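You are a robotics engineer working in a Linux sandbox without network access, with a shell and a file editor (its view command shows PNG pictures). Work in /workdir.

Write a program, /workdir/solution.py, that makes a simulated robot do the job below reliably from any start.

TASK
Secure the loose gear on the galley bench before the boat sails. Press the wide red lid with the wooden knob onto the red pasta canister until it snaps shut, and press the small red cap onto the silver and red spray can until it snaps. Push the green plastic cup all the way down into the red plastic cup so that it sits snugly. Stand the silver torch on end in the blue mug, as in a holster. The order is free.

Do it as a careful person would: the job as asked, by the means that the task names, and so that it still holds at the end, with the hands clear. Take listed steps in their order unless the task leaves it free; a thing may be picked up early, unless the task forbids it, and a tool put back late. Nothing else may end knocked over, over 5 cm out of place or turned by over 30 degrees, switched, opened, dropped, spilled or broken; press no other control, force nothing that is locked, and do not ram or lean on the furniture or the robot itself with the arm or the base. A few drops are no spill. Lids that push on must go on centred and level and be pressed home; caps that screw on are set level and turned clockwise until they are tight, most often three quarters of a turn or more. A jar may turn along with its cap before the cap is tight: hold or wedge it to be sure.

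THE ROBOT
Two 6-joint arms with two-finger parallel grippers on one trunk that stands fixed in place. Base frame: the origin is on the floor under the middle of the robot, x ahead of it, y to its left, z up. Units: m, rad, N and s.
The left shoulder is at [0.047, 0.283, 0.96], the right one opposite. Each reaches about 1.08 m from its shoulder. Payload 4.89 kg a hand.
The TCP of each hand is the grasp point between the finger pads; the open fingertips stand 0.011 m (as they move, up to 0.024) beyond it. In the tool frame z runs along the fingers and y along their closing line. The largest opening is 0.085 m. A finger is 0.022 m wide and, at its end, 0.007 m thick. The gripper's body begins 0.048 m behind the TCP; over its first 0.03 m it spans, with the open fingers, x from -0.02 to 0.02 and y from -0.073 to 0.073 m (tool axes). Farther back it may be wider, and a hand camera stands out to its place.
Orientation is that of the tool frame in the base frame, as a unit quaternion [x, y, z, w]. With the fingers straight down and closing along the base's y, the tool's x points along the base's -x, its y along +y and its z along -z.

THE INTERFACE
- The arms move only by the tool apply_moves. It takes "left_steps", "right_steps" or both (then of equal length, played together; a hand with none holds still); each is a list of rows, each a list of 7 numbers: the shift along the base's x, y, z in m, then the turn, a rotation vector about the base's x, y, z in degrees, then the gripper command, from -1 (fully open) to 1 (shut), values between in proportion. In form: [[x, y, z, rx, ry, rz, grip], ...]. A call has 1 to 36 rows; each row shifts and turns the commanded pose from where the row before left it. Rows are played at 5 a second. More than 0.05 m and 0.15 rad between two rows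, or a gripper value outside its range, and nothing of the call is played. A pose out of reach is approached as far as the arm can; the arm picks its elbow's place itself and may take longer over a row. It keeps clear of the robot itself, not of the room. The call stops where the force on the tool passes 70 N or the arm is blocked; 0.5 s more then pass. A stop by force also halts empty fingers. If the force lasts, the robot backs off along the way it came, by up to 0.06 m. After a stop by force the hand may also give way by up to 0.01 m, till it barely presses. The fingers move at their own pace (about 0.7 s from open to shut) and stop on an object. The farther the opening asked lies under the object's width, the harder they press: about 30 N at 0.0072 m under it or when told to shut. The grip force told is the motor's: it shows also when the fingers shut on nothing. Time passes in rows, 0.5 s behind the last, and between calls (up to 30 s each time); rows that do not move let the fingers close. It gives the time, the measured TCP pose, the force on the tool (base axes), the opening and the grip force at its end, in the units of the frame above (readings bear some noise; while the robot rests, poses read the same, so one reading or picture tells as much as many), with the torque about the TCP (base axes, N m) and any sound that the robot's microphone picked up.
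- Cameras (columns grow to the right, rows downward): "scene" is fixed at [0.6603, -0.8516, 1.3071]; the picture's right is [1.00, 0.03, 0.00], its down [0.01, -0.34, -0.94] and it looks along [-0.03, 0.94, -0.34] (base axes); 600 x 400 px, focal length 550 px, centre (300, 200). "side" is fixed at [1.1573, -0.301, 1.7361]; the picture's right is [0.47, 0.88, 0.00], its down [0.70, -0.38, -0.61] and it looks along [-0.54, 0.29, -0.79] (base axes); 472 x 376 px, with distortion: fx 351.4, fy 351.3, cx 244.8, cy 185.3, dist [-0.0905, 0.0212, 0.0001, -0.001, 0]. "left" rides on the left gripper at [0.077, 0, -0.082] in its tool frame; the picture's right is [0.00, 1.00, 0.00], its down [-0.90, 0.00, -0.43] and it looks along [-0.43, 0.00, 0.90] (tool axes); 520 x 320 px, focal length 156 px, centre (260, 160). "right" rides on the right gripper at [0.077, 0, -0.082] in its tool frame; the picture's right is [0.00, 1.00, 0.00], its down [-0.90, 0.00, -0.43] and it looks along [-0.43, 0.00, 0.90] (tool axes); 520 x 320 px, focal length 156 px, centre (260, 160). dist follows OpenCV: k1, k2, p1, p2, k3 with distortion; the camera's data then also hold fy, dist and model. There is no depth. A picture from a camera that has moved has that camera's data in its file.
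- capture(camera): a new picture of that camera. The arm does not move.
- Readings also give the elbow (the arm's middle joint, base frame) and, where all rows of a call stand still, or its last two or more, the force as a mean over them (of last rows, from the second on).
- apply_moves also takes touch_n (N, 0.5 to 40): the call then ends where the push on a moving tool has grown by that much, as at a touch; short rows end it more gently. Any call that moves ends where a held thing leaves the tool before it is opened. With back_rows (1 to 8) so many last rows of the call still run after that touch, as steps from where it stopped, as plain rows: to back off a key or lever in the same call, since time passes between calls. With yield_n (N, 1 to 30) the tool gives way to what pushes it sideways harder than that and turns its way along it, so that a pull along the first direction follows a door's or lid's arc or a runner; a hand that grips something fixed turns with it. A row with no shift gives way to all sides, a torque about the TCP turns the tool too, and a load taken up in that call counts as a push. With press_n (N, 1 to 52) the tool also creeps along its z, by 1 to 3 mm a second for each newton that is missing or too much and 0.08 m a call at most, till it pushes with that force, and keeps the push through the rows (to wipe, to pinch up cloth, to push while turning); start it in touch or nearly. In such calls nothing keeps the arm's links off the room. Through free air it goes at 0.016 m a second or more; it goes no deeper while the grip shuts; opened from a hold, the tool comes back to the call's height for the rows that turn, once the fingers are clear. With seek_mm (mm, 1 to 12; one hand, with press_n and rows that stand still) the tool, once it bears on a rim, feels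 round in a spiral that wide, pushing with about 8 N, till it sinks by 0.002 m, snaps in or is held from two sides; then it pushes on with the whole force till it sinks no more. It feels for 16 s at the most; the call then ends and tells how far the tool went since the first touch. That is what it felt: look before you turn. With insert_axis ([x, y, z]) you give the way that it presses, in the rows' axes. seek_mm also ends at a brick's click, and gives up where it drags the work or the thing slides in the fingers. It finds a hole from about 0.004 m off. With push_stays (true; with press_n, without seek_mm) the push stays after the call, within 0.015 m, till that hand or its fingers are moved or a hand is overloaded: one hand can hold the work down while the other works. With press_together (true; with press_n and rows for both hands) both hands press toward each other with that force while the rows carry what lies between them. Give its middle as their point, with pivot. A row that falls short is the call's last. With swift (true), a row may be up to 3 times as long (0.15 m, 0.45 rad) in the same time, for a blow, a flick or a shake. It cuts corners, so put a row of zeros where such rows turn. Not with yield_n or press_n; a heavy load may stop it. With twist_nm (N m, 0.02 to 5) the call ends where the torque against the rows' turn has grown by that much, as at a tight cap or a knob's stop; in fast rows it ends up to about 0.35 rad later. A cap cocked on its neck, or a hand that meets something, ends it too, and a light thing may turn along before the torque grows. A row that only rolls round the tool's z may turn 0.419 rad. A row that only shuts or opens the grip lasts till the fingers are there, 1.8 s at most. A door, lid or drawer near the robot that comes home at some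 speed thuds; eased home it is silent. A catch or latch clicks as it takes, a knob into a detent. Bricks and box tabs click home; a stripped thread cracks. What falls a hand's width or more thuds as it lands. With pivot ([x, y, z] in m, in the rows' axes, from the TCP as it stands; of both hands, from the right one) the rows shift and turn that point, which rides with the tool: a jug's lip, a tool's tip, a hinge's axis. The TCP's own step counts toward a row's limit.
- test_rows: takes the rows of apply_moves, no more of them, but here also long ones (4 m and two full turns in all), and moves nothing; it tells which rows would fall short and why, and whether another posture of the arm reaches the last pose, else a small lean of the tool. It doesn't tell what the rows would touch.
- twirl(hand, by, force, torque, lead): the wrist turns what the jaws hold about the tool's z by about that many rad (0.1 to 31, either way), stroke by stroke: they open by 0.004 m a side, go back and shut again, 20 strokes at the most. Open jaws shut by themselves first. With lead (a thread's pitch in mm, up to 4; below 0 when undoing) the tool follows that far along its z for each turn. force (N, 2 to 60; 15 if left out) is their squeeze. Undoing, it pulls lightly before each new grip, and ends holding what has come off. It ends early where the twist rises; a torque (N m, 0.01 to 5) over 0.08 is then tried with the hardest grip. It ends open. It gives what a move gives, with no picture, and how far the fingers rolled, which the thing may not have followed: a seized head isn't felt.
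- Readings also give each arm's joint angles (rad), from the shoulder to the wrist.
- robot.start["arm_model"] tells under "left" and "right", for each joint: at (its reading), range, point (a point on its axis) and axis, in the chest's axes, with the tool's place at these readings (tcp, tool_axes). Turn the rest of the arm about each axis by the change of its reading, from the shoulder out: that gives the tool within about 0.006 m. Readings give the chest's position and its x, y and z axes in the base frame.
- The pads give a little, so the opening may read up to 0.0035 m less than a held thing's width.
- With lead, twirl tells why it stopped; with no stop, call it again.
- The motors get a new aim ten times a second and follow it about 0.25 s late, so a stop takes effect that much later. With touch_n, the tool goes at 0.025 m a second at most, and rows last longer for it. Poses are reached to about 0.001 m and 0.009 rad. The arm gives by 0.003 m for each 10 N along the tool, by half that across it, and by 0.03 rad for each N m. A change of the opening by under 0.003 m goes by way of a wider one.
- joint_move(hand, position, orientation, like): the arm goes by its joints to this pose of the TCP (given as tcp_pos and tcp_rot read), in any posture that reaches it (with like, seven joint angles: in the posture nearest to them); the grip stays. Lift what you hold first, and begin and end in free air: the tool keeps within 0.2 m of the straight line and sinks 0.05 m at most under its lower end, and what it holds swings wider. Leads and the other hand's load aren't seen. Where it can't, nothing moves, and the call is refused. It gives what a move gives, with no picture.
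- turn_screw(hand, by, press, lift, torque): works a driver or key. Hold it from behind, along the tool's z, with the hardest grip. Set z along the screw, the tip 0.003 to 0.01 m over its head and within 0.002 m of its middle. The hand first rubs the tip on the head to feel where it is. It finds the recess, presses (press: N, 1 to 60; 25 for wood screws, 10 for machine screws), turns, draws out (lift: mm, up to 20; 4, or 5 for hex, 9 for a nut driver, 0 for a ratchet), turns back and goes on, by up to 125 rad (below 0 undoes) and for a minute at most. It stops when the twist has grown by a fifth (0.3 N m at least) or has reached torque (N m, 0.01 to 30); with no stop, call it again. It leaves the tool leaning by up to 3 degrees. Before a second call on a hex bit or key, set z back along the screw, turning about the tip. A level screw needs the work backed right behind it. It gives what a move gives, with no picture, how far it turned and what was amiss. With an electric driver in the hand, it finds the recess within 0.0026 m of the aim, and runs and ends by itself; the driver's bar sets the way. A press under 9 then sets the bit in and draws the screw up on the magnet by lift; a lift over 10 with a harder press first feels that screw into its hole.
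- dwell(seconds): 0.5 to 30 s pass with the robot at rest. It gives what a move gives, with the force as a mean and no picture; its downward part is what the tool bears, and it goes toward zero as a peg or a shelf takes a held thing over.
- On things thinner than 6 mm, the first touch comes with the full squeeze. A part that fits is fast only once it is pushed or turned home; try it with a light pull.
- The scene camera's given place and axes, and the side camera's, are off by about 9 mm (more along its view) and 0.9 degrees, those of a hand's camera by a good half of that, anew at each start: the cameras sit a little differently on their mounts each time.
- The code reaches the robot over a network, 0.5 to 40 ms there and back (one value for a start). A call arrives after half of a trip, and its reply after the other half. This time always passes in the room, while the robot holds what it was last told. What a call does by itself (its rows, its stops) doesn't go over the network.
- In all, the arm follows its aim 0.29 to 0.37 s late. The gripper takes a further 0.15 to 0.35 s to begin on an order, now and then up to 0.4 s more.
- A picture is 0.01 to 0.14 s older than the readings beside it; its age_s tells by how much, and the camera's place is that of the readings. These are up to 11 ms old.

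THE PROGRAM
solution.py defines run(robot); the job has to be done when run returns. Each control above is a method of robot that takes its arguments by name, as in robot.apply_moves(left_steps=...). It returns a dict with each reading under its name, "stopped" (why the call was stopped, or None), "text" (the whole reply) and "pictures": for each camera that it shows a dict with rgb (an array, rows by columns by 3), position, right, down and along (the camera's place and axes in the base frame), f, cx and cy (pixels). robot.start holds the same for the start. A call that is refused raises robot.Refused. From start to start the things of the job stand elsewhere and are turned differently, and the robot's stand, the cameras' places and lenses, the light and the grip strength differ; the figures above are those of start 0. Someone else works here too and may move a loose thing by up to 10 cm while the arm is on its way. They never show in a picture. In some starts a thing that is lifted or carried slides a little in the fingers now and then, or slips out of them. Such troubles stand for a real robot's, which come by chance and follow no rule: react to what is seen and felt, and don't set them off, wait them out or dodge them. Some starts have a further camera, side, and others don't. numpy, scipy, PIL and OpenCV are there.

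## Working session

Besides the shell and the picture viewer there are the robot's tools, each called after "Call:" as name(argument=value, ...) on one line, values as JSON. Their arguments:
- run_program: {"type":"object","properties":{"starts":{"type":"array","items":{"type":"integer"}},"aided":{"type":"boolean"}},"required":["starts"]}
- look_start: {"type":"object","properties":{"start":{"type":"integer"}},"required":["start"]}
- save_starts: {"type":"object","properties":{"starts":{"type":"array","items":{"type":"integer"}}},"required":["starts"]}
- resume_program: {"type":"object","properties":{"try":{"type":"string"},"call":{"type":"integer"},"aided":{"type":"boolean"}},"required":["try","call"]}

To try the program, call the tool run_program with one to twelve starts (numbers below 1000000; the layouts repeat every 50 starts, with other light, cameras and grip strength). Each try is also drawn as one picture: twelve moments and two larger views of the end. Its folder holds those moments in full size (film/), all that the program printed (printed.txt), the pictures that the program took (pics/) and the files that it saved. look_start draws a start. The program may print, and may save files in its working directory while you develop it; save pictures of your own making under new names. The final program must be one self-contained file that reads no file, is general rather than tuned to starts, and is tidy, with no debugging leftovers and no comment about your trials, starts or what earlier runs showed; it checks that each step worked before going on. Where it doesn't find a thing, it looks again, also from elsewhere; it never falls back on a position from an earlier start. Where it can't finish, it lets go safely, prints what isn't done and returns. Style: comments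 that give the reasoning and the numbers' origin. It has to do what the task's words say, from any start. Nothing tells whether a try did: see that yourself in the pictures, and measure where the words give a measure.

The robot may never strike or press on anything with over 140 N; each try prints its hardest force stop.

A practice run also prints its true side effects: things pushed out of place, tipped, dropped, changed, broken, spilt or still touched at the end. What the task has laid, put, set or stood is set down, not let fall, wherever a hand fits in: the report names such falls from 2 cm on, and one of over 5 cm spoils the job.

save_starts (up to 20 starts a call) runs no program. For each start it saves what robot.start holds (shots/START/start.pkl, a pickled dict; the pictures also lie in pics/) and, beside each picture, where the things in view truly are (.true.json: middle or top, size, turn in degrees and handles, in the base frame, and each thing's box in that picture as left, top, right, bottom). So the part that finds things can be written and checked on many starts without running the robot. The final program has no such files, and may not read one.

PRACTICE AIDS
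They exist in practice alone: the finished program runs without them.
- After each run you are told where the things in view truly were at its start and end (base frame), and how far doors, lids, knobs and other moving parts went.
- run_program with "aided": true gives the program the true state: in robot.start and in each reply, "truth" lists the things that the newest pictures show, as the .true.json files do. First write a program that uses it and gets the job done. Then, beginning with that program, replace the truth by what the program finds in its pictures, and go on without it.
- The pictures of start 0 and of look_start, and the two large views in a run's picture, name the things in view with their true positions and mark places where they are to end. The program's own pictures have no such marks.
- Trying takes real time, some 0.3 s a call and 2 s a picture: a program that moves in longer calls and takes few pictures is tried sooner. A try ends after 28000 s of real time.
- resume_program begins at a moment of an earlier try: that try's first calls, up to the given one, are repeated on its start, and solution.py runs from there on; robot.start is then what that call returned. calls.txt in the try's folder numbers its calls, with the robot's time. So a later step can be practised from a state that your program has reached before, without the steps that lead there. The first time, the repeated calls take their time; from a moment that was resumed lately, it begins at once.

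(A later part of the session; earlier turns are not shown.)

```bash
cd /workdir; cat src/40_plan.py src/50_bench.py
```

```text
# ---------------------------------------------------------------- choosing poses

@dataclass(frozen=True)
class Job:
    """A thing to be put on or into another.  Heights count from each one's foot."""
    text: str
    kind: Kind
    target: Kind
    seat: float           # the height on the target where the thing's foot ends
    hold: float           # the height where the fingers take the thing
    width: float          # how wide it is there
    room: float           # how far below that the fingertips may reach
    opening: float        # of the fingers, on their way in and out
    push: float           # the force that brings it home
    lead: float           # how far above its seat the target already guides it
    fit: str              # "snap", "snug" or "loose"
    tips: tuple = None    # for pressing on top of a lid: the fingers' opening and the height they meet


# The torch stands on its wide head, and is held just behind its switch, where its weight
# twists it least in the fingers.
JOBS = [
    Job("press the wide lid onto the pasta canister", LID, CANISTER, seat=0.1215, hold=0.038, width=0.021,
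        room=0.0115, opening=0.06, push=15, lead=0.008, fit="snap", tips=(0.045, 0.023)),
    Job("press the cap onto the spray can", CAP, CAN, seat=0.13, hold=0.026, width=0.066,
        room=0.02, opening=FULL_OPENING, push=22, lead=0.008, fit="snap", tips=(0.01, 0.046)),
    Job("stand the torch in the mug", TORCH, MUG, seat=0.004, hold=0.106, width=0.028,
        room=0.022, opening=0.07, push=2.5, lead=0.03, fit="loose"),
    Job("push the green cup into the red cup", GREEN_CUP, RED_CUP, seat=0.0445, hold=0.092, width=0.0735,
        room=0.03, opening=FULL_OPENING, push=18, lead=0.052, fit="snug"),
]
YAWS = np.radians(np.arange(0, 360, 10))
LEANS = np.radians(np.arange(-75, 76, 7.5))


def strain(hand, poses, opening, things, clutter, held=None, handled=()):
    """How ill each pose suits the arm: 0 is easy, infinite is out of reach or in collision.

    held is a thing in the tool frame.  The things in handled stand in for those of their
    kinds; the fingers and the held thing may touch them, and the hand may come closer.
    """
    angles, wrist = posture(hand, poses)
    margins = np.nan_to_num(np.minimum(angles - JOINT_RANGES[:, 0], JOINT_RANGES[:, 1] - angles), nan=-1).min(axis=1)
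    balls = [HAND_BALLS, finger_balls(opening)]
    if held:
        balls.append(np.pad(held.surface(), ((0, 0), (0, 1))))
    balls = np.vstack(balls)
    centres = np.concatenate([wrist, poses[:, None, :3] + balls[:, :3] @ tool_axes(poses).transpose(0, 2, 1)], axis=1)
    radii = np.append([WRIST_RADIUS] * wrist.shape[1], balls[:, 3])
    body = wrist.shape[1] + len(HAND_BALLS)
    gaps = (centres[:, :body, 2] - radii[:body] - BENCH).min(axis=1)
    for thing in things:
        if all(thing.kind is not other.kind for other in handled):
            gaps = np.minimum(gaps, (thing.distance(centres, with_handle=True) - radii).min(axis=1))
    for thing in handled:
        gaps = np.minimum(gaps, 2 * (thing.distance(centres[:, :body], with_handle=True) - radii[:body]).min(axis=1))
    cost = ramp(margins, 0.4, 0) ** 2 + 3 * ramp(gaps, 0.035, 0) ** 2
    if clutter:
        spread = np.where(np.arange(len(radii)) < body, 0.7 * radii, radii + 0.01)[:, None]
        tops = np.array([clutter.top(centres + spread * way) for way in level(np.arange(4) * np.pi / 2)])
        sunk = ramp((tops > BENCH) * (tops + 0.015 + radii - centres[..., 2]), 0, 0.04)
        cost += 0.5 * sunk[..., :body].max(axis=0).sum(axis=1)
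        # A thing must be taken where it is, but the fingers can choose its freer sides.
        cost += 2 * sunk[..., body:body + 6].mean(axis=(0, 2)) if handled else sunk[..., body:].max(axis=(0, 2))
    return np.where((margins > 0) & (gaps > 0.003), cost, np.inf)


def highest(hand, pose, height):
    """The pose raised to a height, or as near to it as the arm reaches."""
    poses = raised(pose, np.linspace(0, max(height - pose[2], 0), 20))
    reached = np.nan_to_num(posture(hand, poses)[0][:, 2]) > JOINT_RANGES[2, 0] + 0.1
    return poses[max(np.cumprod(reached).sum() - 1, 0)]


def route(hand, start, goal, cost_of):
    """The cheapest way to a pose: straight up, across, straight down.  Gives its corners, or None.

    The last joint can't turn all round, so the yaw may have to go the long way.  At the end of
    its reach the arm may have to draw in first, and a leaning hand to straighten before it turns.
    """
    best, best_cost = None, np.inf
    nearest = np.round((start[3] - goal[3]) / (2 * np.pi))
    shoulder = np.array([0.06, 0.42 if hand == "left" else -0.42])
    for vias, turns, rise in product(([], [0.5], [0.2, 0.8]), (0, 1, -1), (0, 0.03, 0.06, 0.1, 0.15)):
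        end = goal + [0, 0, 0, 2 * np.pi * (nearest + turns), 0]
        height = max(start[2], end[2]) + rise
        first, last = highest(hand, start, height), highest(hand, end, height)
        middles = between(first, last, vias)
        middles[:, 2] = height
        offsets = middles[:, :2] - shoulder
        middles[:, :2] = shoulder + unit(offsets) * np.minimum(np.linalg.norm(offsets, axis=1, keepdims=True), 0.7)
        if len(vias) == 2:
            middles[:, 3:] = (start[3], 0), (end[3], 0)
        corners = [start, first, *middles, last, end]
        sizes = np.linalg.norm(np.diff(corners, axis=0) * [1, 1, 1, 0.12, 0.2], axis=1)
        if sizes.sum() >= best_cost or abs(end[3] - start[3]) > 7:
            continue
        poses = np.vstack([between(a, b, np.linspace(0, 1, 2 + int(size / 0.015)))
                           for a, b, size in zip(corners, corners[1:], sizes)])
        costs = cost_of(poses)
        # The arm is at the start already: if that is tight, it only must not get worse.
        leaving = np.cumprod(np.isinf(costs)).astype(bool) & (np.arange(len(poses)) < 2 + sizes[0] / 0.015)
        cost = sizes.sum() + 0.1 * costs[~leaving].sum()
        if cost < best_cost and np.nanmax(np.abs(np.diff(posture(hand, poses)[0], axis=0))) < 1:
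            best, best_cost = corners, cost
    return best


def square_yaws(thing):
    """The yaws at which the fingers close square to a thing's axis: all, if it is upright."""
    yaws = bearing(thing.axis) + YAWS
    return yaws[np.abs(level(yaws + np.pi / 2) @ thing.axis) < 0.1]


def grasps(job, thing):
    """The poses from which the fingers can take the thing."""
    point = thing.at(job.hold)
    room = job.room if thing.upright else point[2] - BENCH - 0.003
    poses = np.array([(*point, yaw, lean) for yaw, lean in product(square_yaws(thing), LEANS)])
    # Draw back till the fingertips' lower corners (a finger is 0.022 m wide) clear what lies below.
    sin, cos = np.abs(np.sin(poses[:, 4])), np.cos(poses[:, 4])
    back = np.maximum(finger_reach(job.width) - (room - 0.011 * sin) / cos, 0)
    poses[:, :3] -= back[:, None] * tool_axes(poses)[..., 2]
    return poses[back < finger_reach(job.width) - 0.004]


def in_tool(thing, pose):
    tool = tool_axes(pose)
    return thing.moved(tool.T, -tool.T @ pose[:3])


def placings(held, goal, *yaws):
    """The poses that bring a held thing into the goal's place, one for each of these or of all its square yaws."""
    poses = np.outer(yaws or square_yaws(goal), [0, 0, 0, 1, 0])
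    lean = np.arctan2(-held.axis[0], -held.axis[2]) - np.arctan2(level(poses[:, 3]) @ goal.axis, goal.axis[2])
    poses[:, 4] = (lean + np.pi) % (2 * np.pi) - np.pi
    poses[:, :3] = goal.foot - tool_axes(poses) @ held.foot
    return poses


# ---------------------------------------------------------------- finding one's way about the bench

# In the order in which they are sought: each one found is masked out for those that look like it.
KINDS = [GREEN_CUP, CANISTER, LID, MUG, RED_CUP, CAP, CAN, TORCH]
WHOLE_BENCH = (0.42, -0.6), (1.1, 0.68)       # as far as the arms reach
LIKELY, SURE = 0.35, 0.5                      # worth a closer look; not reached by any look-alike
# Poses of the right hand that show its half of the bench from all sides; the left mirrors them.
SURVEY = np.array([(0.60, -0.22, 1.22, 0, 0), (0.84, -0.20, 1.15, 0, 0.26), (0.66, -0.40, 1.12, -1.3, -0.26),
                   (0.70, -0.17, 1.12, 1.3, 0), (0.62, -0.24, 1.13, 2.6, -0.35)])
PARKED = np.array([0.38, -0.55, 1.25, 0, 0])


def for_hand(hand, pose):
    return pose * [1, -1, 1, -1, 1] if hand == "left" else pose


class Bench:
    """What is known of the bench, and how the arms move and look about on it."""

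    def __init__(self, robot):
        self.robot = robot
        self.arms = [Arm(robot, hand) for hand in HANDS]
        self.things = {}              # by kind: where it was last seen; held and lost things are left out
        self.lost = {}                # by kind: where to begin looking for it
        self.views = {}               # by kind: pictures that show it where it is now
        self.rounds = 0               # how often the whole bench was looked over
        self.clutter = None
        self.cloth = None             # where the dish cloth lay at first

    @property
    def holder(self):
        return next((arm for arm in self.arms if arm.held), None)

    def other(self, arm):
        return self.arms[1 - self.arms.index(arm)]

    def costs(self, arm, poses, opening=None, held=None, handled=()):
        return strain(arm.hand, poses, arm.opening if opening is None else opening, self.things.values(),
                      self.clutter, held or arm.held, handled)

    def go(self, arm, goal):
        """Takes the arm to a pose through free air, with the other parked unless loaded; gives whether it could."""
        corners = route(arm.hand, arm.pose, goal, lambda poses: self.costs(arm, poses))
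        if corners is None:
            return False
        if not self.other(arm).held:
            self.park(self.other(arm))
        arm.move(*corners)
        return True

    def travel(self, arm, goal):
        if not self.go(arm, goal):
            raise Trouble(f"the {arm.hand} arm has no clear way")

    def park(self, arm):
        parked = for_hand(arm.hand, PARKED)
        if np.linalg.norm(arm.tcp - parked[:3]) > 0.02:
            corners = route(arm.hand, arm.pose, parked, lambda poses: self.costs(arm, poses))
            if corners is None:
                raise Trouble(f"the {arm.hand} arm has no clear way back")
            arm.move(*corners)

    def rise(self, arm, height):
        arm.move(highest(arm.hand, arm.pose, height))

    def about(self, arm, tcp, tool):
        """The things that can hide one another, with the arm's load as it is at this pose."""
        return [*self.things.values(), *([arm.held.moved(tool, tcp)] if arm.held else [])]

    def shown(self, arm, thing, pose):
        """How many points of a thing's outline the arm's camera would see from a pose."""
        tcp, tool = pose[:3], tool_axes(pose)
        return len(Sight(arm.camera, tcp, tool, arm.opening, self.about(arm, tcp, tool)).shows(thing)[0])

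    def look(self, arm):
        picture = self.robot.capture(camera=arm.hand)["pictures"][arm.hand]
        return View(arm.camera, picture, arm.opening, self.about(arm, arm.tcp, arm.tool))

    def look_at(self, arm, thing, height, turns, count):
        """Pictures of a thing from so many sides, with the TCP at a height and one of these (yaw, lean)."""
        poses = np.array([(*(thing.middle + away * level(way))[:2], height, *turn_)
                          for way, away, turn_ in product(YAWS[::3], (0.07, 0.12, 0.18), turns)])
        costs = self.costs(arm, poses)
        poses, costs = poses[costs < 3], costs[costs < 3]
        rays = poses[:, :3] + tool_axes(poses) @ arm.camera.place - thing.middle
        merits = [self.shown(arm, thing, pose) for pose in poses] / dot(rays, rays) ** 0.25 / (1 + costs)
        views = []
        for pose in poses[peaks(unit(rays), merits, count + 2, 0.6)]:
            if len(views) < count and self.go(arm, pose):
                views.append(self.look(arm))
        return views

    def look_all_round(self):
        """Pictures of the whole bench, each time from somewhat different places."""
        aside = 0.06 * min(self.rounds, 1) * level(2.4 * self.rounds)
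        self.rounds += 1
        views = []
        for arm in [self.holder] if self.holder else self.arms:
            for pose in SURVEY:
                pose = for_hand(arm.hand, pose + [*aside, 0, 0])
                pose[2] = max(pose[2], arm.safe_height)
                if arm.held:
                    pose[4] = arm.pose[4]
                if self.go(arm, pose):
                    views.append(self.look(arm))
        return views

    def survey(self):
        """Finds the things, and by them how the cameras sit on the hands."""
        views, cameras = self.look_all_round(), [arm.camera for arm in self.arms]
        # A wrong guess or two is outvoted here, and the true cameras then tell right from wrong.
        painted = [kind for kind in KINDS if kind.painted]
        guesses = [thing for kind in painted for thing in standing(kind, views, *WHOLE_BENCH)[:1]]
        fit(guesses, views, cameras=cameras, reaches=(8, 6, 4, 3, 2))
        for kind in KINDS:
            self.find(kind, views, *WHOLE_BENCH)
            for view in views:
                view.things = list(self.things.values())
        fitted = fit(self.things.values(), views, cameras=cameras, reaches=(3, 2, 2))
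        self.things = {thing.kind: thing for thing, _ in fitted}
        self.clutter = Clutter(views, list(self.things.values()))
        self.cloth = cloth_place(views, *WHOLE_BENCH)

    def find(self, kind, views, low, high):
        """Seeks a thing between two corners of the bench: as it is kept, fallen over, or on its target."""
        job = next((job for job in JOBS if job.kind is kind), None)
        rivals = [thing for thing in self.things.values() if thing.kind is not kind and thing.foot[2] < BENCH + 0.03]
        ways = [lying, standing] if kind is TORCH else [standing, lying]
        best, sureness = None, LIKELY
        for way in ways if job and self.clutter else ways[:1]:      # only what was handled can have fallen over
            for candidate in way(kind, views, low, high) if sureness < SURE else ():
                if any(rival.distance(candidate.middle) < 0.01 for rival in rivals):
                    continue
                thing, sure = best_of([candidate], views)
                if thing and self.clutter:                # what was there all along is a look-alike
                    sure -= 0.2 * np.mean(self.clutter.top(thing.surface()) > BENCH + 0.02)
                if sure > sureness:
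                    best, sureness = thing, sure
        if job and job.target in self.things and sureness < SURE:
            thing, sure = best_of(perched(kind, self.things[job.target], job.seat, views), views, LOOSE)
            if sure > sureness and covering(thing, views) > 0.5:
                best = thing
        if best:
            self.note(best, views)
        return best is not None

    def note(self, thing, views=()):
        self.things[thing.kind], self.views[thing.kind] = thing, list(views)
        self.lost.pop(thing.kind, None)

    def lose(self, kind):
        self.lost[kind] = self.things.pop(kind).middle

    def locate(self, kind):
        """Finds a lost thing, first round its last place and then on the whole bench; gives whether it did."""
        if kind in self.lost:
            place = self.lost.pop(kind)
            arm = self.holder or self.arms[int(place[1] < 0)]
            turns = [arm.pose[3:]] if arm.held else list(product(YAWS[::9], (0, 0.45)))
            views = self.look_at(arm, Thing(kind, np.append(place[:2], BENCH), UP), arm.safe_height, turns, 3)
            if views:                 # it may have been moved by 0.1 m, or have rolled somewhat farther
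                self.find(kind, views, place[:2] - 0.16, place[:2] + 0.16)
        if kind not in self.things:
            views = self.look_all_round()
            return bool(views) and self.find(kind, views, *WHOLE_BENCH)
        return True

    def confirm(self, kind, view):
        """Checks in a new picture that a thing is still there, and betters its place."""
        thing = self.things[kind]
        if len(view.shows(thing)[0]) < 30:
            return
        views = [view] + [v for v in self.views[kind] if np.linalg.norm(v.eye - thing.middle) < 0.3]
        if abs(thing.axis[2]) < 0.2:
            # A lying thing's long sides fit just as well when it is shifted along them or turned round.
            thing = refit(thing, [laid(kind, thing.middle + shift * thing.axis, bearing(thing.axis) + flip)
                                  for shift, flip in product(np.arange(-0.06, 0.061, 0.005), (0, np.pi))], [view])[0]
        if fit([thing], [view])[0][1] < 0.4:
            self.lose(kind)
            raise Trouble(f"the {kind.name} is not where it was")
        # Older pictures help only if the thing has not been moved since.
        (thing, _), = fit([thing], [view])
        views = [v for v in views if v is view or fit([thing], [v], 0 * ON_BENCH, reaches=(2,))[0][1] > 0.4]
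        self.note(fit([thing], views, reaches=(3, 2, 2))[0][0], views)

    def measure_load(self, arm, view):
        """Sees whether the load has slid or swung in the fingers."""
        if arm.emptied:
            raise Trouble(f"the {arm.held.kind.name} has slipped out of the fingers")
        load, (x, y, z) = arm.load, arm.tool.T
        # Between the pads it can only swing about the closing line and slide across it, mostly down.
        freedom = block_diag([0.004 * x, 0.001 * y, 0.004 * z], [0.01 * x, 0.06 * y, 0.01 * z])
        swings = [turn(angle * y) for angle in np.radians(np.arange(-42, 43, 6))]
        slides = [aside * np.cross(y, UP) - down * UP
                  for aside, down in product((-0.008, 0, 0.008), np.arange(-0.015, 0.066, 0.005))]
        poses = [load.moved(swing, arm.tcp - swing @ arm.tcp + slide) for swing, slide in product(swings, slides)]
        seen, sure = refit(load, poses, [view], freedom)
        # The grasp itself tells the place better than one picture does, unless that differs by over 4 mm.
        if sure > LIKELY and max(np.linalg.norm(seen.at(h) - load.at(h)) for h in (0, load.kind.height)) > 0.004:
            arm.hold(seen)

    def resting_places(self, kind, near):
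        """Ways to stand or lay a thing on free parts of the bench, behind its rail; the nearest first."""
        places = grid((0.62, -0.45), (0.92, 0.46), 0.04, BENCH).reshape(-1, 3)
        others = [thing for thing in self.things.values() if thing.kind is not kind]
        for place in sorted(places, key=lambda place: np.linalg.norm((place - near)[:2])):
            ways = [laid(kind, place, yaw) for yaw in YAWS[::3]] if kind is TORCH else [Thing(kind, place, UP)]
            for thing in ways:
                points = thing.surface()
                if (self.clutter.top(points).max() <= BENCH
                        and all(other.distance(points, with_handle=True).min() > 0.03 for other in others)):
                    yield thing
```

```bash
cd /workdir; cat src/60_galley.py
```

```text
# ---------------------------------------------------------------- the work

EASY = 1.5                # a plan with less strain is not worth a regrasp


class Galley(Bench):
    """The steps of the work."""

    def __init__(self, robot):
        super().__init__(robot)
        self.home = set()             # the jobs whose thing was heard or felt to go home
        self.presses = 0              # how often the present job's thing was pressed since it was put on
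        self.puts = 0                 # how often it was brought toward its seat in the present grasp
        self.failed = []              # the grasps that met something on the way in, or came up empty

    def seat(self, job):
        """The job's thing as it is to end."""
        return Thing(job.kind, self.things[job.target].at(job.seat), UP)

    def on_target(self, job, thing):
        """Whether the thing's foot is on or in the target."""
        if job.target not in self.things:
            return False
        offset = thing.foot - self.seat(job).foot
        return np.linalg.norm(offset[:2]) < 0.03 and -0.015 < offset[2] < job.target.height - job.seat + 0.015

    def headroom(self, job, goal):
        """How far above its goal a load is clear, even if it slides as far as it can and still be held."""
        rim = job.target.height - job.seat if self.on_target(job, goal) else 0
        return rim + max(0.025, job.kind.height - job.hold)

    def placing_costs(self, job, arm, held, goal):
        """What it costs, at each of the placings, to bring the load to a goal and let go of it."""
        poses = placings(held, goal)
        handled = [goal] + ([self.things[job.target]] if self.on_target(job, goal) else [])
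        costs = sum(share * self.costs(arm, raised(poses, lift), job.opening, held, handled)
                    for share, lift in ((1, 0), (0.5, self.headroom(job, goal))))
        # Leaning the other way, the camera sees less of what lies below the load.
        return costs + 0.3 * poses[:, 4] ** 2 + 0.3 * ramp(-poses[:, 4], 0.3, 1.0) * goal.upright

    def choose(self, job, thing, goal):
        """The least strain with which the thing is brought to a goal, and the arm and the grasp for that."""
        poses = grasps(job, thing)
        bias = 0.3 * poses[:, 4] ** 2
        for failed in self.failed:    # shun its closing line and its lean
            if np.linalg.norm(failed[:3] - thing.at(job.hold)) < 0.04:
                bias += np.cos(poses[:, 3] - failed[3]) ** 2 * np.cos(poses[:, 4] - failed[4]) ** 4
        options = [(np.inf, None, None)]
        for arm in self.arms:
            taking = sum(share * self.costs(arm, raised(poses, lift), job.opening, handled=[thing])
                         for share, lift in ((1, 0), (0.3, 0.05), (0.3, 0.11)))
            taking += bias + 0.02 * np.abs(np.nan_to_num(posture(arm.hand, poses)[0][:, 5]))
            putting = {}              # it depends only on how the thing lies in the fingers
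            for pose, cost in zip(poses[np.isfinite(taking)], taking[np.isfinite(taking)]):
                held = in_tool(thing, pose)
                key = tuple(np.round(held.axis[::2], 2))
                if key not in putting:
                    putting[key] = self.placing_costs(job, arm, held, goal).min()
                options.append((cost + putting[key], arm, pose))
        return min(options, key=lambda option: option[0])

    def fetch(self, job):
        """Picks the thing up for its seat.  Where that is awkward, it is first put in a better place."""
        thing = self.things[job.kind]
        cost, arm, grasp = self.choose(job, thing, self.seat(job))
        detour, least = None, cost - 0.5
        for rest in islice(self.resting_places(job.kind, thing.middle), 60):
            if cost < EASY or least < EASY:
                break
            onward = self.choose(job, rest, self.seat(job))[0]
            there, *how = self.choose(job, thing, rest) if onward < least else [np.inf]
            if there + onward < least:
                detour, least = (*how, rest), there + onward
        if detour:
            arm, grasp, rest = detour
            self.take(job, arm, grasp)
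            self.set_down(job, arm, rest)
            cost, arm, grasp = self.choose(job, rest, self.seat(job))
        if np.isinf(cost):
            raise Trouble(f"no grasp brings the {job.kind.name} to the {job.target.name}")
        self.take(job, arm, grasp)

    def take(self, job, arm, grasp):
        self.close_on(job, arm, grasp)
        self.home.discard(job)
        self.presses = self.puts = 0
        self.rise(arm, arm.tcp[2] + self.headroom(job, arm.load))
        self.measure_load(arm, self.look(arm))

    def close_on(self, job, arm, grasp):
        """Takes hold of the thing, looking at it again on each stage of the way down."""
        planned = self.things[job.kind]
        clear = planned.surface()[:, 2].max() - grasp[2] + 0.026      # the fingertips are then above it
        self.failed.append(grasp)     # till it has proved good
        arm.set_opening(job.opening)
        self.travel(arm, raised(grasp, clear + 0.07))
        for lift in (clear + 0.012, 0, 0):
            self.confirm(job.kind, self.look(arm))
            thing, pose = self.things[job.kind], grasp.copy()
            pose[:3] += thing.at(job.hold) - planned.at(job.hold)
            pose[3] += np.cross(planned.axis, thing.axis)[2]
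            if np.linalg.norm((pose - grasp)[:3]) > 0.025 or thing.axis @ planned.axis < 0.95:
                self.failed.pop()
                raise Trouble(f"the {job.kind.name} needs another grasp")
            if np.linalg.norm(raised(pose, lift)[:3] - arm.tcp) > 0.001:
                arm.move(raised(pose, lift), guard=4)
        if not arm.clasp(self.things[job.kind], job.width):
            self.lose(job.kind)
            raise Trouble(f"the fingers did not close on the {job.kind.name}")
        self.failed.pop()
        del self.things[job.kind]

    def best_placing(self, job, arm, goal):
        """The number of the placing that suits the arm best, or None."""
        rolls = posture(arm.hand, np.vstack([arm.pose, placings(arm.held, goal)]))[0][:, 5]
        costs = self.placing_costs(job, arm, arm.held, goal) + 0.02 * np.abs(np.nan_to_num(rolls[1:] - rolls[0]))
        return costs.argmin() if np.isfinite(costs.min()) else None

    def set_down(self, job, arm, rest):
        """Carries the load to a resting place and sets it down there."""
        way = self.best_placing(job, arm, rest)
        if way is None:
            raise Trouble(f"the {job.kind.name} can't be set down there")
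        for lift in (0.06, 0.025):
            self.travel(arm, raised(placings(arm.held, rest)[way], lift))
            self.measure_load(arm, self.look(arm))
        self.lower(job, arm, rest)

    def lower(self, job, arm, rest):
        """Lowers the load the last 0.025 m onto the bench, by touch."""
        if not arm.push(0.04, 2.5, 0.0015):
            raise Trouble(f"the {job.kind.name} did not meet the bench")
        self.let_go(job, arm, rest)

    def put_back(self, job, arm, near=None):
        """Frees the hand of a load that it can't bring home."""
        for rest in self.resting_places(job.kind, arm.load.middle if near is None else near):
            if self.best_placing(job, arm, rest) is not None:
                return self.set_down(job, arm, rest)
        raise Trouble(f"there is no room for the {job.kind.name}")

    def put(self, job, arm, just_found):
        """Brings the load over its seat, looks at it and, unless just found, at the target, and lowers it home."""
        way, lift = self.best_placing(job, arm, self.seat(job)), self.headroom(job, self.seat(job))
        self.puts += 1
        if way is None or self.puts > 3:
            self.put_back(job, arm)
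            raise Trouble(f"this grasp doesn't bring the {job.kind.name} to the {job.target.name}")

        def above(height):
            return raised(placings(arm.held, self.seat(job))[way], height)

        # Where the load would hide half the target from right above, look from beside it first.
        if not just_found and self.shown(arm, self.things[job.target], above(lift)) < 100:
            for view in self.look_at(arm, self.things[job.target], above(lift + 0.01)[2], [above(0)[3:]], 1):
                self.measure_load(arm, view)
                self.confirm(job.target, view)
        self.travel(arm, above(lift))
        view = self.look(arm)
        self.measure_load(arm, view)
        if not just_found:
            self.confirm(job.target, view)

        over_rim = job.target.height - job.seat + 0.01
        arm.heard = ""
        with suppress(Touch):         # as when the lid has tipped sideways on its round knob
            arm.settle(above(lift))
            arm.settle(above(over_rim))
            arm.push(over_rim - 0.005, 4, 0.004)          # gently, to 5 mm above the seat
            if job.fit == "snap" and self.shortfall(job, arm) > job.lead:
                arm.seek()
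        if self.shortfall(job, arm) > job.lead and "snap" not in arm.heard:
            self.rise(arm, above(lift)[2])
            self.put_back(job, arm)   # the bench sets it straight for a new grasp
            raise Trouble(f"the {job.kind.name} met the {job.target.name} too early")
        self.push_home(job, arm)

    def shortfall(self, job, arm):
        """How far the load is above its seat."""
        return arm.load.foot[2] - self.seat(job).foot[2]

    def push_home(self, job, arm):
        """Pushes the load onto its seat and lets go of it.  A cup that stops short is pushed twice as hard."""
        for force in (job.push, 2 * job.push) if job.fit == "snug" else (job.push,):
            if not arm.push(max(self.shortfall(job, arm), 0) + 0.012, force, 0.001) and "snap" not in arm.heard:
                self.lose(job.target)
                raise Trouble(f"the {job.kind.name} did not meet the {job.target.name}")
            if "snap" in arm.heard if job.fit == "snap" else self.shortfall(job, arm) < 0.002:
                self.home.add(job)
                break
        self.let_go(job, arm, self.seat(job))

    def let_go(self, job, arm, thing):
        """Opens before it lifts, or the fingers would pull a lid off again."""
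        arm.set_opening(job.opening)
        arm.held = None
        self.note(thing)
        self.rise(arm, max(thing.surface()[:, 2].max(), arm.tcp[2]) + 0.05)

    def push_again(self, job):
        """Takes hold of the cup where it sits and pushes it on.  Fingertips on its thin rim would tip it over."""
        cost, arm, grasp = self.choose(job, self.things[job.kind], self.seat(job))
        if np.isinf(cost):
            raise Trouble(f"the {job.kind.name} is out of reach")
        self.close_on(job, arm, grasp)
        self.presses += 1
        self.push_home(job, arm)

    def press(self, job):
        """Presses a lid home with the fingertips, which can't slide as the grip can."""
        opening, height = job.tips
        seat = Thing(job.kind, np.append(self.things[job.kind].at(height)[:2], self.seat(job).foot[2]), UP)
        poses = np.array([(*seat.at(height), yaw, lean) for yaw, lean in product(YAWS, LEANS)])
        tool = tool_axes(poses)
        # Leaning fingers meet it with their lower corners.
        poses[:, :3] -= finger_reach(opening) * tool[..., 2] + 0.011 * np.sign(poses[:, 4:].round(3)) * tool[..., 0]
        costs = np.array([self.costs(arm, poses, opening, handled=[seat, self.things[job.target]])
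                          + 2 * poses[:, 4] ** 2 - 0.02 * np.cos(poses[:, 3] - arm.pose[3])
                          + 0.1 * np.linalg.norm(arm.tcp - seat.foot) for arm in self.arms])
        if np.isinf(costs.min()):
            raise Trouble(f"the {job.kind.name} is out of reach")
        hand, way = np.unravel_index(costs.argmin(), costs.shape)
        arm, pose = self.arms[hand], poses[way]
        clear = self.things[job.kind].surface()[:, 2].max() - seat.at(height)[2] + 0.015
        arm.set_opening(opening)
        self.travel(arm, raised(pose, clear + 0.03))
        arm.settle(raised(pose, clear))
        arm.heard = ""
        self.presses += 1
        arm.push(clear + 0.004, 3, 0.003)
        met = arm.push(arm.tcp[2] - pose[2] + 0.012, job.push + 5 * self.presses, 0.001)
        if met and ("snap" in arm.heard or arm.tcp[2] < pose[2] + 0.002):
            self.home.add(job)
        self.rise(arm, pose[2] + clear + 0.025)

    def inspect(self, job):
        """Looks from two sides at the target, and at how the thing sits on it."""
        seat = self.seat(job)
        arm = min(self.arms, key=lambda arm: np.linalg.norm(arm.tcp - seat.foot))
        views = self.look_at(arm, seat, seat.at(job.kind.height)[2] + 0.05, [arm.pose[3:], (0, 0), (0, 0.45)], 2)
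        if not views:
            raise Trouble(f"the {job.target.name} can't be looked at")
        # The press may have shifted the pair.
        target = self.things[job.target]
        shifts = grid((-0.03, -0.03), (0.031, 0.031), 0.005, 0).reshape(-1, 3)
        target, sure = refit(target, [target.moved(np.eye(3), shift) for shift in shifts], views)
        if sure < 0.25:
            self.lose(job.kind)
            self.lose(job.target)
            raise Trouble(f"the {job.target.name} is not where it was")
        self.note(target, views)
        thing, sure = best_of(perched(job.kind, target, job.seat, views), views, LOOSE)
        if sure < 0.25 or covering(thing, views) < 0.5:
            self.lose(job.kind)
            raise Trouble(f"the {job.kind.name} is not on the {job.target.name}")
        self.note(thing, views)

    def sits(self, job, aside, high, tilt):
        """Whether the thing, as last seen, is within these bounds of its seat at the level of the target's top."""
        if job.kind not in self.things:
            return False
        thing, rim = self.things[job.kind], job.target.height - job.seat
        offset = thing.at(rim) - self.seat(job).at(rim)
        return np.linalg.norm(offset[:2]) < aside and -0.015 < offset[2] < high and thing.axis[2] > np.cos(tilt)

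    def done(self, job):
        """The torch may stand anywhere on the mug's floor; the others must be home by ear or touch, and look it."""
        if job.fit == "loose":
            return self.sits(job, 0.03, 0.015, 0.5)
        return job in self.home and self.sits(job, 0.007, 0.005, 0.1)

    def do(self, job):
        """One attempt at a job, from wherever it stands; gives whether it is then done."""
        if self.clutter is None:
            self.survey()
        just_found = self.holder and job.target not in self.things
        for kind in [job.target, *([] if self.holder else [job.kind]), *self.lost]:
            if not self.locate(kind) and kind in (job.kind, job.target):
                raise Trouble(f"the {kind.name} is not to be seen")
        if self.done(job):
            return True
        # What its target already guides needs only a press; lifting it might take the target along.
        # But a lid that two presses don't bring home is put on anew.
        guided = self.sits(job, 0.01, job.lead + 0.004, 0.25) or self.sits(job, 0.03, job.lead / 2, 0.25)
        if guided and job.fit == "snap" and self.presses < 2:
            self.press(job)
        elif guided and job.fit == "snug":
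            self.push_again(job)
        else:
            if not self.holder:
                self.fetch(job)
            self.put(job, self.holder, just_found)
        self.inspect(job)
        return self.done(job)

    def recover(self, job):
        """After trouble, lets things come to rest, sees what the hands still hold, and gets them clear."""
        reading = self.robot.dwell(seconds=1.0)
        for arm in self.arms:
            arm.reading = reading
            if arm.held and arm.emptied:
                self.lost[job.kind], arm.held = arm.load.middle, None
            if arm.held is None and arm.grip > 0.9:
                arm.set_opening(job.opening)
            self.rise(arm, arm.safe_height)

    def finish(self, job):
        """Works at a job till it is done or plainly can't be; gives whether it is."""
        self.presses = 0
        for attempt in range(10):
            try:
                if attempt:
                    self.recover(job)
                if self.do(job):
                    return True
                if job.fit == "snug" and self.presses:
                    return False      # something is in the way, and more force won't help
            except (Trouble, self.robot.Refused) as trouble:
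                print(f"Beginning again: {trouble}.")
        for _ in range(2):
            with suppress(Trouble, self.robot.Refused):
                self.recover(job)
                if self.holder:
                    self.put_back(job, self.holder)
        if self.holder:               # as a last resort, lower it onto whatever lies below
            arm = self.holder
            with suppress(Trouble, self.robot.Refused):
                arm.push(arm.tcp[2] - BENCH, 2.5, 0.005)
                self.let_go(job, arm, arm.load)
            arm.held = None
        return False
```

```bash
cd /workdir; cat tr.sh; for s in 200 212; do echo == $s; ./tr.sh $s 0 999 073 | grep -E "WALL|PEEL|peeled|LAY|laid|low_over|cloth_place|TIDY|PRINT|FREE|heap" | cut -c1-220; done; cat /tmp/cl2.py
```

```text
#!/bin/bash
# tr.sh START from to
f=$(ls -d /workdir/runs/*_start$1 | tail -1)/trace.txt; [ -n "$4" ] && f=/workdir/runs/$4_start$1/trace.txt
awk -v a=${2:-0} -v b=${3:-9999} '$1+0>=a && $1+0<=b' $f | sed -E 's/stopped in row ([0-9]+) \((left|right) hand\): the /r\1 /; s/force on the tool ch[^ ]*( [a-z0-9.]+){0,6}/touch/; s/Beginning again: //; s/; the commanded.*//; s/ +/ /g; s/\[ /[/g; s/\. / /g; s/\.\]/]/g; s/canister lid/lid/; s/spray can cap/cap/; s/pasta //' | cut -c1-170
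== 200
 22 57.2 cloth_place [934.5 238.6] true []
 35 89.4 PRINT the right hand lost its hold.
115 248.1 PRINT the right hand lost its hold.
169 365.3 PRINT the dish cloth has caught on the green cup.
172 369.5 WALL left [873 282.4 918 ] [80 0]
183 394.5 PEEL 0.11 -0.02 foot [575 287.7 1291.6] cloth [564 301 1206]
194 457.0 peeled False [522.8 95.2 1569.3] w [0.0052, 0.085] f 0.1
195 457.0 PEEL 0.09 -0.01 foot [573.8 281.8 1292.2] cloth [553 260 1222]
203 494.3 peeled True [521.1 89.4 1496.8] w [0.0052, 0.0036] f 33.8
204 497.0 LAY w 0.0036 tcp [521.1 89.4 1496.8] cloth [553 260 1222]
204 497.0 low_over right [820 190 860] [820 190 900] [20 30]
210 514.7 laid True right [819.8 190.2 1050.1] [20.2 30.1]
249 591.5 cloth_place [811 202.8] true [821 217 878]
249 591.5 low_over left [811 202.8 860 ] [811 202.8 900 ] [0 0]
255 610.0 LAY w 0.0064 tcp [811.3 202.2 939.1] cloth [821 217 878]
255 610.0 low_over left [934.5 238.6 860 ] [934.5 238.6 900 ] [350 15]
261 621.5 laid True left [934.1 239 1097.1] [-10 15.2]
267 630.0 cloth_place [917.8 215.2] true [938 228 872]
267 630.0 low_over left [917.8 215.2 860 ] [917.8 215.2 900 ] [10 15]
273 651.2 LAY w 0.0034 tcp [916.9 215.6 939.7] cloth [938 228 872]
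273 651.2 low_over left [934.5 238.6 860 ] [934.5 238.6 900 ] [350 15]
279 662.7 laid True left [935.2 239.3 1097.9] [-9.8 14.8]
285 671.9 cloth_place [934.9 209.3] true [954 220 871]
285 671.9 low_over left [934.9 209.3 860 ] [934.9 209.3 900 ] [30 22.5]
291 689.8 LAY w 0.0037 tcp [935 210.2 939 ] cloth [954 220 871]
291 689.8 low_over left [934.5 238.6 860 ] [934.5 238.6 900 ] [350 15]
297 703.9 laid True left [934.4 238.5 1096.4] [-10.1 14.9]
303 712.5 cloth_place False true [964 247 875]
324 767.4 cloth_place False true []
324 767.4 TIDY False
324 767.4 PRINT Not done: put the dish cloth, which came up with the green cup, back in its place.
== 212
 22 57.4 cloth_place [933.5 238.3] true []
107 222.1 PRINT the dish cloth has caught on the green cup.
110 226.3 WALL left [871.8 291.8 918 ] [80 0]
121 250.1 PEEL 0.11 -0.02 foot [573.8 286 1290.9] cloth [566 301 1203]
129 292.1 peeled True [521.4 93.7 1539.4] w [0.0053, 0.0019] f 41.6
130 294.8 LAY w 0.0019 tcp [521.4 93.7 1539.4] cloth [566 301 1203]
130 294.8 low_over right [860 110 860] [860 110 900] [60 30]
136 313.8 laid True right [859.3 109.9 1074.2] [59.9 29.9]
177 408.0 cloth_place [854.1 127.9] true [857 136 876]
177 408.0 low_over left [854.1 127.9 860 ] [854.1 127.9 900 ] [100 -7.5]
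183 427.9 LAY w 0.0062 tcp [854.7 128.1 937.4] cloth [857 136 876]
183 427.9 low_over left [933.5 238.3 860 ] [933.5 238.3 900 ] [30 15]
189 441.8 laid True left [934.2 237.9 1062.1] [30 14.7]
195 453.4 cloth_place [908.2 246.4] true [944 250 877]
195 453.4 low_over left [908.2 246.4 860 ] [908.2 246.4 900 ] [340 7.5]
201 472.2 LAY w 0.0066 tcp [907.6 246.1 939.4] cloth [944 250 877]
201 472.2 low_over left [933.5 238.3 860 ] [933.5 238.3 900 ] [30 15]
207 486.7 laid True left [932.9 238.3 1061.5] [29.6 15.3]
213 498.9 cloth_place False true [944 267 879]
234 553.0 cloth_place False true []
234 553.0 TIDY False
234 553.0 PRINT Not done: put the dish cloth, which came up with the green cup, back in its place.
import pickle,sys,cv2,numpy as np
ims=[]
for d in sys.argv[1:]:
    L=pickle.load(open('/workdir/runs/'+d+'/log.pkl','rb'))[0]
    seen=[(i,t) for i,e in enumerate(L) for t in e[2].get('truth') or [] if t['name']=='dish cloth']
    print(d,seen[0][0],{k:v for k,v in seen[0][1].items() if k in('centre','size')},'->',seen[-1][0],{k:v for k,v in seen[-1][1].items() if k in ('centre','size')})
    caps=[(i,e) for i,e in enumerate(L) if e[0]=='capture']
    i,e=caps[-2]; p=list(e[2]['pictures'].values())[0]; im=cv2.imdecode(p['rgb'],1)[...,::-1].copy(); cv2.putText(im,d+':%d'%i,(5,20),0,.6,(255,255,0),2); ims.append(im)
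print(seen[-1][1].keys())
while len(ims)%3: ims.append(ims[0]*0)
cv2.imwrite('/workdir/v/c.png',np.vstack([np.hstack(ims[i:i+3]) for i in range(0,len(ims),3)]))
```

```bash
cd /workdir; cat src/20_vision.py | sed -n 270,401p; cat dev/trace.py
```

```text
    for yaw in yaws:
        along, across = offsets @ level(yaw), offsets @ level(yaw + np.pi / 2)
        beyond, beside = np.abs(along) - kind.height / 2, np.abs(across) - kind.r.mean()
        rim = np.abs(np.maximum(beyond, beside) - 0.02) < 0.01
        sides = [(beside > beyond) & (across > 0), (beside > beyond) & (across < 0), beyond > beside]
        scores.append(mean((beyond < 0) & (beside < 0)) - np.max([mean(rim & side) for side in sides], axis=0))
    inner = np.all((points[..., :2] >= low) & (points[..., :2] <= high), axis=-1)
    places, yaws, scores = points[inner], yaws[np.argmax(scores, axis=0)][inner], np.max(scores, axis=0)[inner]
    # Shadows blur the patch, so the outline has the last word on its place and on which end is which.
    steps, found = np.arange(-2, 3), []
    for i in peaks(places, scores, 4, 0.06):
        shifts = [0.008 * a * level(yaws[i]) + 0.004 * b * level(yaws[i] + np.pi / 2) for a, b in product(steps, steps)]
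        found += likeliest([laid(kind, places[i] + shift, yaws[i] + 0.1 * swing + flip)
                            for shift, swing, flip in product(shifts, steps, (0, np.pi))], views)[:2]
    return found


def likeliest(poses, views):
    """Of many poses of one thing, a few unlike ones that the pictures show best."""
    kind, feet, axes = poses[0].kind, np.array([p.foot for p in poses]), np.array([p.axis for p in poses])
    scores = likeness(kind, feet, axes, views, 3, masked=False)
    return [poses[i] for i in peaks(np.c_[feet, feet + kind.height * axes], scores, 4, 0.012)]


def perched(kind, target, seat, views):
    """The likeliest ways for a kind to sit on its target: home, skewed on the rim, or leaning inside."""
    skews = [(0, 0), (0.008, 0), (0.02, 0), (0, 0.1), (0.008, 0.2), (0.008, -0.2), (0.014, -0.45)]
    poses = [Thing(kind, target.at(height) + away * way, unit(UP + slope * way))
             for height, way, (away, slope) in product(np.arange(seat, target.kind.height + 0.004, 0.007),
                                                       level(np.arange(12) * np.pi / 6), skews)]
    return poses[:1] + likeliest(poses, views)


def covering(thing, views):
    """How much of a painted thing's top shows its colour.  It tells a lid from the bare rim below it."""
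    kind = thing.kind
    ring = thing.at(min(kind.height, kind.painted)) + 0.6 * kind.radius * level(np.arange(12) * np.pi / 6)
    shares = [pick(view.colours[kind.colour], pixels)[pick(view.clear(), pixels) > 0]
              for view in views for pixels in [view.project(ring)]]
    return np.concatenate(shares + [[0.0]]).mean() if kind.painted else 1.0


def best_of(candidates, views, freedom=ON_BENCH, reaches=(5, 3, 2, 2, 2)):
    """Fits each candidate to the pictures; gives the best and how sure it is, up to 1."""
    best, sureness = None, 0.0
    for candidate in candidates:
        (thing, support), = fit([candidate], views, freedom, reaches=reaches)
        look = likeness(thing.kind, thing.foot[None], thing.axis[None], views, 2, masked=False)[0]
        if support * look > sureness ** 2:
            best, sureness = thing, np.sqrt(support * look)
    return best, sureness


def refit(thing, rivals, views, freedom=ON_BENCH):
    """Fits a thing where it is thought to be, unless it fits ill there and clearly better in a rival pose."""
    (seen, support), = fit([thing], views, freedom)
    if support > 0.9:
        return seen, support
    seen, sure = best_of([thing], views, freedom)
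    other, surer = best_of(likeliest(rivals, views), views, freedom)
    return (other, surer) if surer > sure + 0.08 else (seen or thing, sure)


def checks(views, floor):
    """The dish cloth's blue checks on a plan of the bench with cells of 3 mm, and where that plan is seen."""
    seen = np.array([pick(view.clear(view.things), view.project(floor)) * view.sees(floor) for view in views])
    blue = np.array([pick(view.colours["blue"], view.project(floor)) for view in views])
    plan = (seen * blue).sum(axis=0) / np.maximum(seen.sum(axis=0), 1)
    return ndimage.white_tophat(plan, 7), seen.any(axis=0)          # what is wider than 21 mm is no check


def cloth_place(views, low, high, clutter=None):
    """The middle of the largest checked patch between two corners of the bench, or None.

    Given the clutter, it seeks a heap 0.02 m high on what was free before: the bowl's rim is blue too.
    """
    floor = grid(low, high, 0.003, BENCH + 0.02 if clutter else BENCH)
    free = clutter.top(floor) < BENCH + 0.02 if clutter else 1
    patches = ndimage.label(blur(checks(views, floor)[0] * free, 4) > 0.05)[0]
    largest = patches == 1 + np.bincount(patches.ravel(), minlength=2)[1:].argmax()
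    if largest.sum() < 900:           # a seventh of the cloth, which is 0.24 m square
        return None
    hull = cv2.moments(cv2.convexHull(floor[largest][:, :2].astype(np.float32)))    # things may stand on it
    return np.array([hull["m10"] / hull["m00"], hull["m01"] / hull["m00"], BENCH])


def cloth_stayed(place, before, after):
    """Whether the checks round a place are the same in earlier and later pictures."""
    floor = grid(place[:2] - 0.09, place[:2] + 0.09, 0.003, BENCH)
    (old, seen), (new, still_seen) = checks(before, floor), checks(after, floor)
    old, new = (blur(plan, 0.7)[seen & still_seen] for plan in (old, new))
    return unit(old) @ unit(new) > 0.9


class Clutter:
    """Where things other than the job's may stand on the bench, and how high.

    The bench is free where the pictures show it bare, or agree on a flat pattern like the
    cloth's.  What is dark or hidden counts as clutter too, so it is shunned, not forbidden.
    """

    CELL, LOW, HIGH = 0.004, (0.1, -0.9), (1.3, 0.9)

    def __init__(self, views, things):
        floor = grid(self.LOW, self.HIGH, self.CELL, BENCH)
        seen, bare, patterns = [], [], []
        for view in views:
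            pixels = view.project(floor)
            brightness = pick(view.tones[..., 0], pixels)
            seen.append(pick(view.clear(things), pixels) * view.sees(floor))
            bare.append(seen[-1] * pick(view.bare, pixels))
            patterns.append(seen[-1] * (blur(brightness, 1.0) - blur(brightness, 3.0)))
        votes, everyone = 0, sum(patterns)
        for plain, own in zip(bare, patterns):
            rest = everyone - own
            agreement = blur(own * rest, 3.0) / np.sqrt(blur(own * own, 3.0) * blur(rest * rest, 3.0) + 1e-8)
            votes = votes + (plain | (agreement > 0.75))
        taken = votes <= 0.4 * sum(seen)
        for thing in things:                   # these are known better, and will move
            taken &= thing.distance(floor + 0.01 * UP, with_handle=True) > 0.03
        # The dish rack is the tallest clutter within reach; the bottles stand along the back.
        ahead = floor[..., 0]
        self.heights = ndimage.median_filter(taken, 7) * np.where(ahead < 1.04, 0.12, 0.26)
        # Near the robot there is only the low rail of the bench's edge, and then its own stand.
        self.heights[ahead < 0.6] = 0.01
        self.heights[ahead < 0.25] = 0.26
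        self.heights = ndimage.maximum_filter(self.heights, 7)

    def top(self, points):
        return BENCH + pick(self.heights.T, (points[..., :2] - self.LOW) / self.CELL)



# ======== development only ========
import pickle as _pk, time as _tm, traceback as _tb, functools as _ft
np.set_printoptions(precision=1,suppress=True,linewidth=200)
class _Log:
    def __init__(s,robot):
        s.r=robot; s.start=robot.start; s.Refused=robot.Refused; s.log=[('start',{},s.pack(robot.start))]; s.truth=[]; s.clock=0
    def pack(s,rep):
        rep=dict(rep)
        if rep.get('pictures'): rep['pictures']={c:{**p,'rgb':cv2.imencode('.png',p['rgb'])[1]} for c,p in rep['pictures'].items() if c in HANDS}
        return rep
    def __getattr__(s,name):
        def f(**kw):
            rep=getattr(s.r,name)(**kw); s.log.append((name,kw,s.pack(rep)))
            if 'clock' in rep: s.clock=rep['clock']
            if name=='capture': s.truth=rep.get('truth') or []
            if name=='apply_moves' and ('seek_mm' in kw or rep['stopped'] or rep.get('heard') or 'touch_n' in kw and kw['touch_n']!=4):
                h='left' if 'left_steps' in kw else 'right'
                _p('move',h,'SEEK' if 'seek_mm' in kw else kw.get('touch_n'),'z %.4f'%rep[h+'_tcp_pos'][2],'F',rep[h+'_wrist_force'],'w',rep[h+'_gripper_width'],rep.get('heard',''),str(rep['stopped'])[:60])
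            return rep
        return f
_R=None; _OUT=[]
def _p(*a): _OUT.append('%3d %5.1f '%(len(_R.log)-1,_R.clock)+' '.join(map(str,a)))
def _true(kind,near):
    best=None
    for t in _R.truth:
        n=t['name']
        ok={LID:n=='lid' and max(t['size'])>.1 and t['size'][0]<.12,CAP:n=='lid' and abs(t['size'][0]-.066)<.003,CAN:n=='penetrating oil can',CANISTER:n=='canister',TORCH:n=='torch',MUG:n=='mug blue',RED_CUP:n=='plastic cup',GREEN_CUP:n=='plastic cup'}[kind]
        if ok:
            c=np.array(t['centre'] if 'centre' in t else t['top'])
            if best is None or np.linalg.norm(c-near)<np.linalg.norm(best[0]-near): best=c,t.get('tilt')
    return best
def _err(th):
    t=_true(th.kind,th.middle)
    return '%s at %s'%(th.kind.name,(th.middle*1000).round())+(' err %s tilt %.1f/%s'%((th.middle-t[0])*1000,np.degrees(np.arccos(min(th.axis[2],1))),t[1]) if t else '')
def _wrap(name,after):
    f=getattr(ClothCare,name)
    def g(self,*a,**k):
        r=f(self,*a,**k); after(self,r,*a); return r
    setattr(ClothCare,name,g)
_fit=fit; _LAST=[0]
_FITS=[None]
def fit(*a,**k):
    r=_fit(*a,**k); _LAST.append(r[0][1] if r else 0); _FITS[0]=r; return r
_cov=covering
def covering(*a):
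    r=_cov(*a); _p('  covering %.2f'%r); return r
_best=best_of; _BEST=[]
def best_of(c,*a,**k):
    import sys
    r=_best(c,*a,**k); who=sys._getframe(1).f_code.co_name; _BEST.append(r)
    if who=='inspect' or who=='find' and r[1]>.33: _p(' ',who,r[0] and _err(r[0]),r[0] and r[0].axis,'%.2f'%r[1])
    return r
_wrap('survey',lambda s,r:_p('cams',*[a.camera.error*1000 for a in s.arms]))
_wrap('confirm',lambda s,r,k,v:_p('confirm',_err(s.things[k]),'n',len(v.shows(s.things[k])[0]),'sup %.2f'%_LAST[-1]))
_refit=refit; _RF=[None]
def refit(*a,**k):
    import sys
    n=len(_BEST); r=_refit(*a,**k); _RF[0]=(r,' '.join('%.2f'%b[1] for b in _BEST[n:]))
    if sys._getframe(1).f_code.co_name=='inspect': _p('  target',_err(r[0]),'%.2f'%r[1],_RF[0][1])
    return r
def _ml(s,r,a,v):
    (t,u),alt=_RF[0]
    _p('load',_err(a.load),'held',a.held.foot*1000,'seen',t and (t.middle-a.load.middle)@a.tool*1000,'%.2f [%s]'%(u,alt),'w',a.opening)
_wrap('measure_load',_ml)
def _before(name,fn):
    f=getattr(ClothCare,name)
    def g(self,*a,**k):
        fn(self,*a); return f(self,*a,**k)
    setattr(ClothCare,name,g)
_before('take',lambda s,j,a,g:_p('TAKE',j.kind.name,a.hand,g[:3]*1000,np.degrees(g[3:])))
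_before('set_down',lambda s,j,a,g:_p('SETDOWN',g.middle*1000,g.axis))
_before('press',lambda s,j:_p('PRESS'))
_before('let_go',lambda s,j,a,t:_p('letgo',a.tcp*1000,np.degrees(a.pose[3:]),'foot-goal',(a.load.foot-t.foot)*1000,'f',a.read('grasp_force')))
_wrap('inspect',lambda s,r,j:_p('inspect',s.done(j),j.kind in s.things and (s.things[j.kind].foot-s.things[j.target].at(j.seat))*1000))
def _cl():
    c=[t['centre'] for t in _R.truth if t['name']=='dish cloth']; return c and np.array(c[0])*1000
_before('peel',lambda s,a,f,d,b:_p('PEEL',d,b,'foot',f*1000,'cloth',_cl()))
_wrap('peel',lambda s,r,a,*x:_p('peeled',r,a.tcp*1000,'w',[b.opening for b in s.arms],'f',a.read('grasp_force')))
_before('lay_cloth',lambda s,a:_p('LAY w',a.opening,'tcp',a.tcp*1000,'cloth',_cl()))
_wrap('lay_cloth',lambda s,r,a:_p('laid',r,a.hand,a.tcp*1000,np.degrees(a.pose[3:])))
_wrap('low_over',lambda s,r,a,p:r is not None and _p('low_over',a.hand,p*1000,r[:3]*1000,np.degrees(r[3:])))
_before('close_on',lambda s,j,a,g:j is BY_WALL and _p('WALL',a.hand,g[:3]*1000,np.degrees(g[3:])))
_wrap('tidy_cloth',lambda s,r:_p('TIDY',r))
_cp=cloth_place
def cloth_place(*a):
    r=_cp(*a); _p('cloth_place',r is not None and r[:2]*1000,'true',_cl()); return r
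_STATE={}
def _st(s,v,a): _STATE[len(_R.log)-1]=dict(hand=a.hand,err=a.camera.error.copy(),opening=a.opening,held=a.held and a.held.kind.name,clutter=None,things=[(t.kind.name,t.foot,t.axis) for t in v.things])
_wrap('look',_st)
_print=print
def print(*a): _p('PRINT',*a); _print(*a)
_run=run
def run(robot):
    global _R
    _R=_Log(robot); t=_tm.process_time()
    try: _run(_R)
    except Exception: _p(_tb.format_exc()); _print(_tb.format_exc())
    finally:
        import resource; _p('cpu %.0f rss %d'%(_tm.process_time()-t,resource.getrusage(resource.RUSAGE_SELF).ru_maxrss/1000))
        _pk.dump((_R.log,_STATE),open('log.pkl','wb')); open('trace.txt','w').write('\n'.join(_OUT)+'\n')
```

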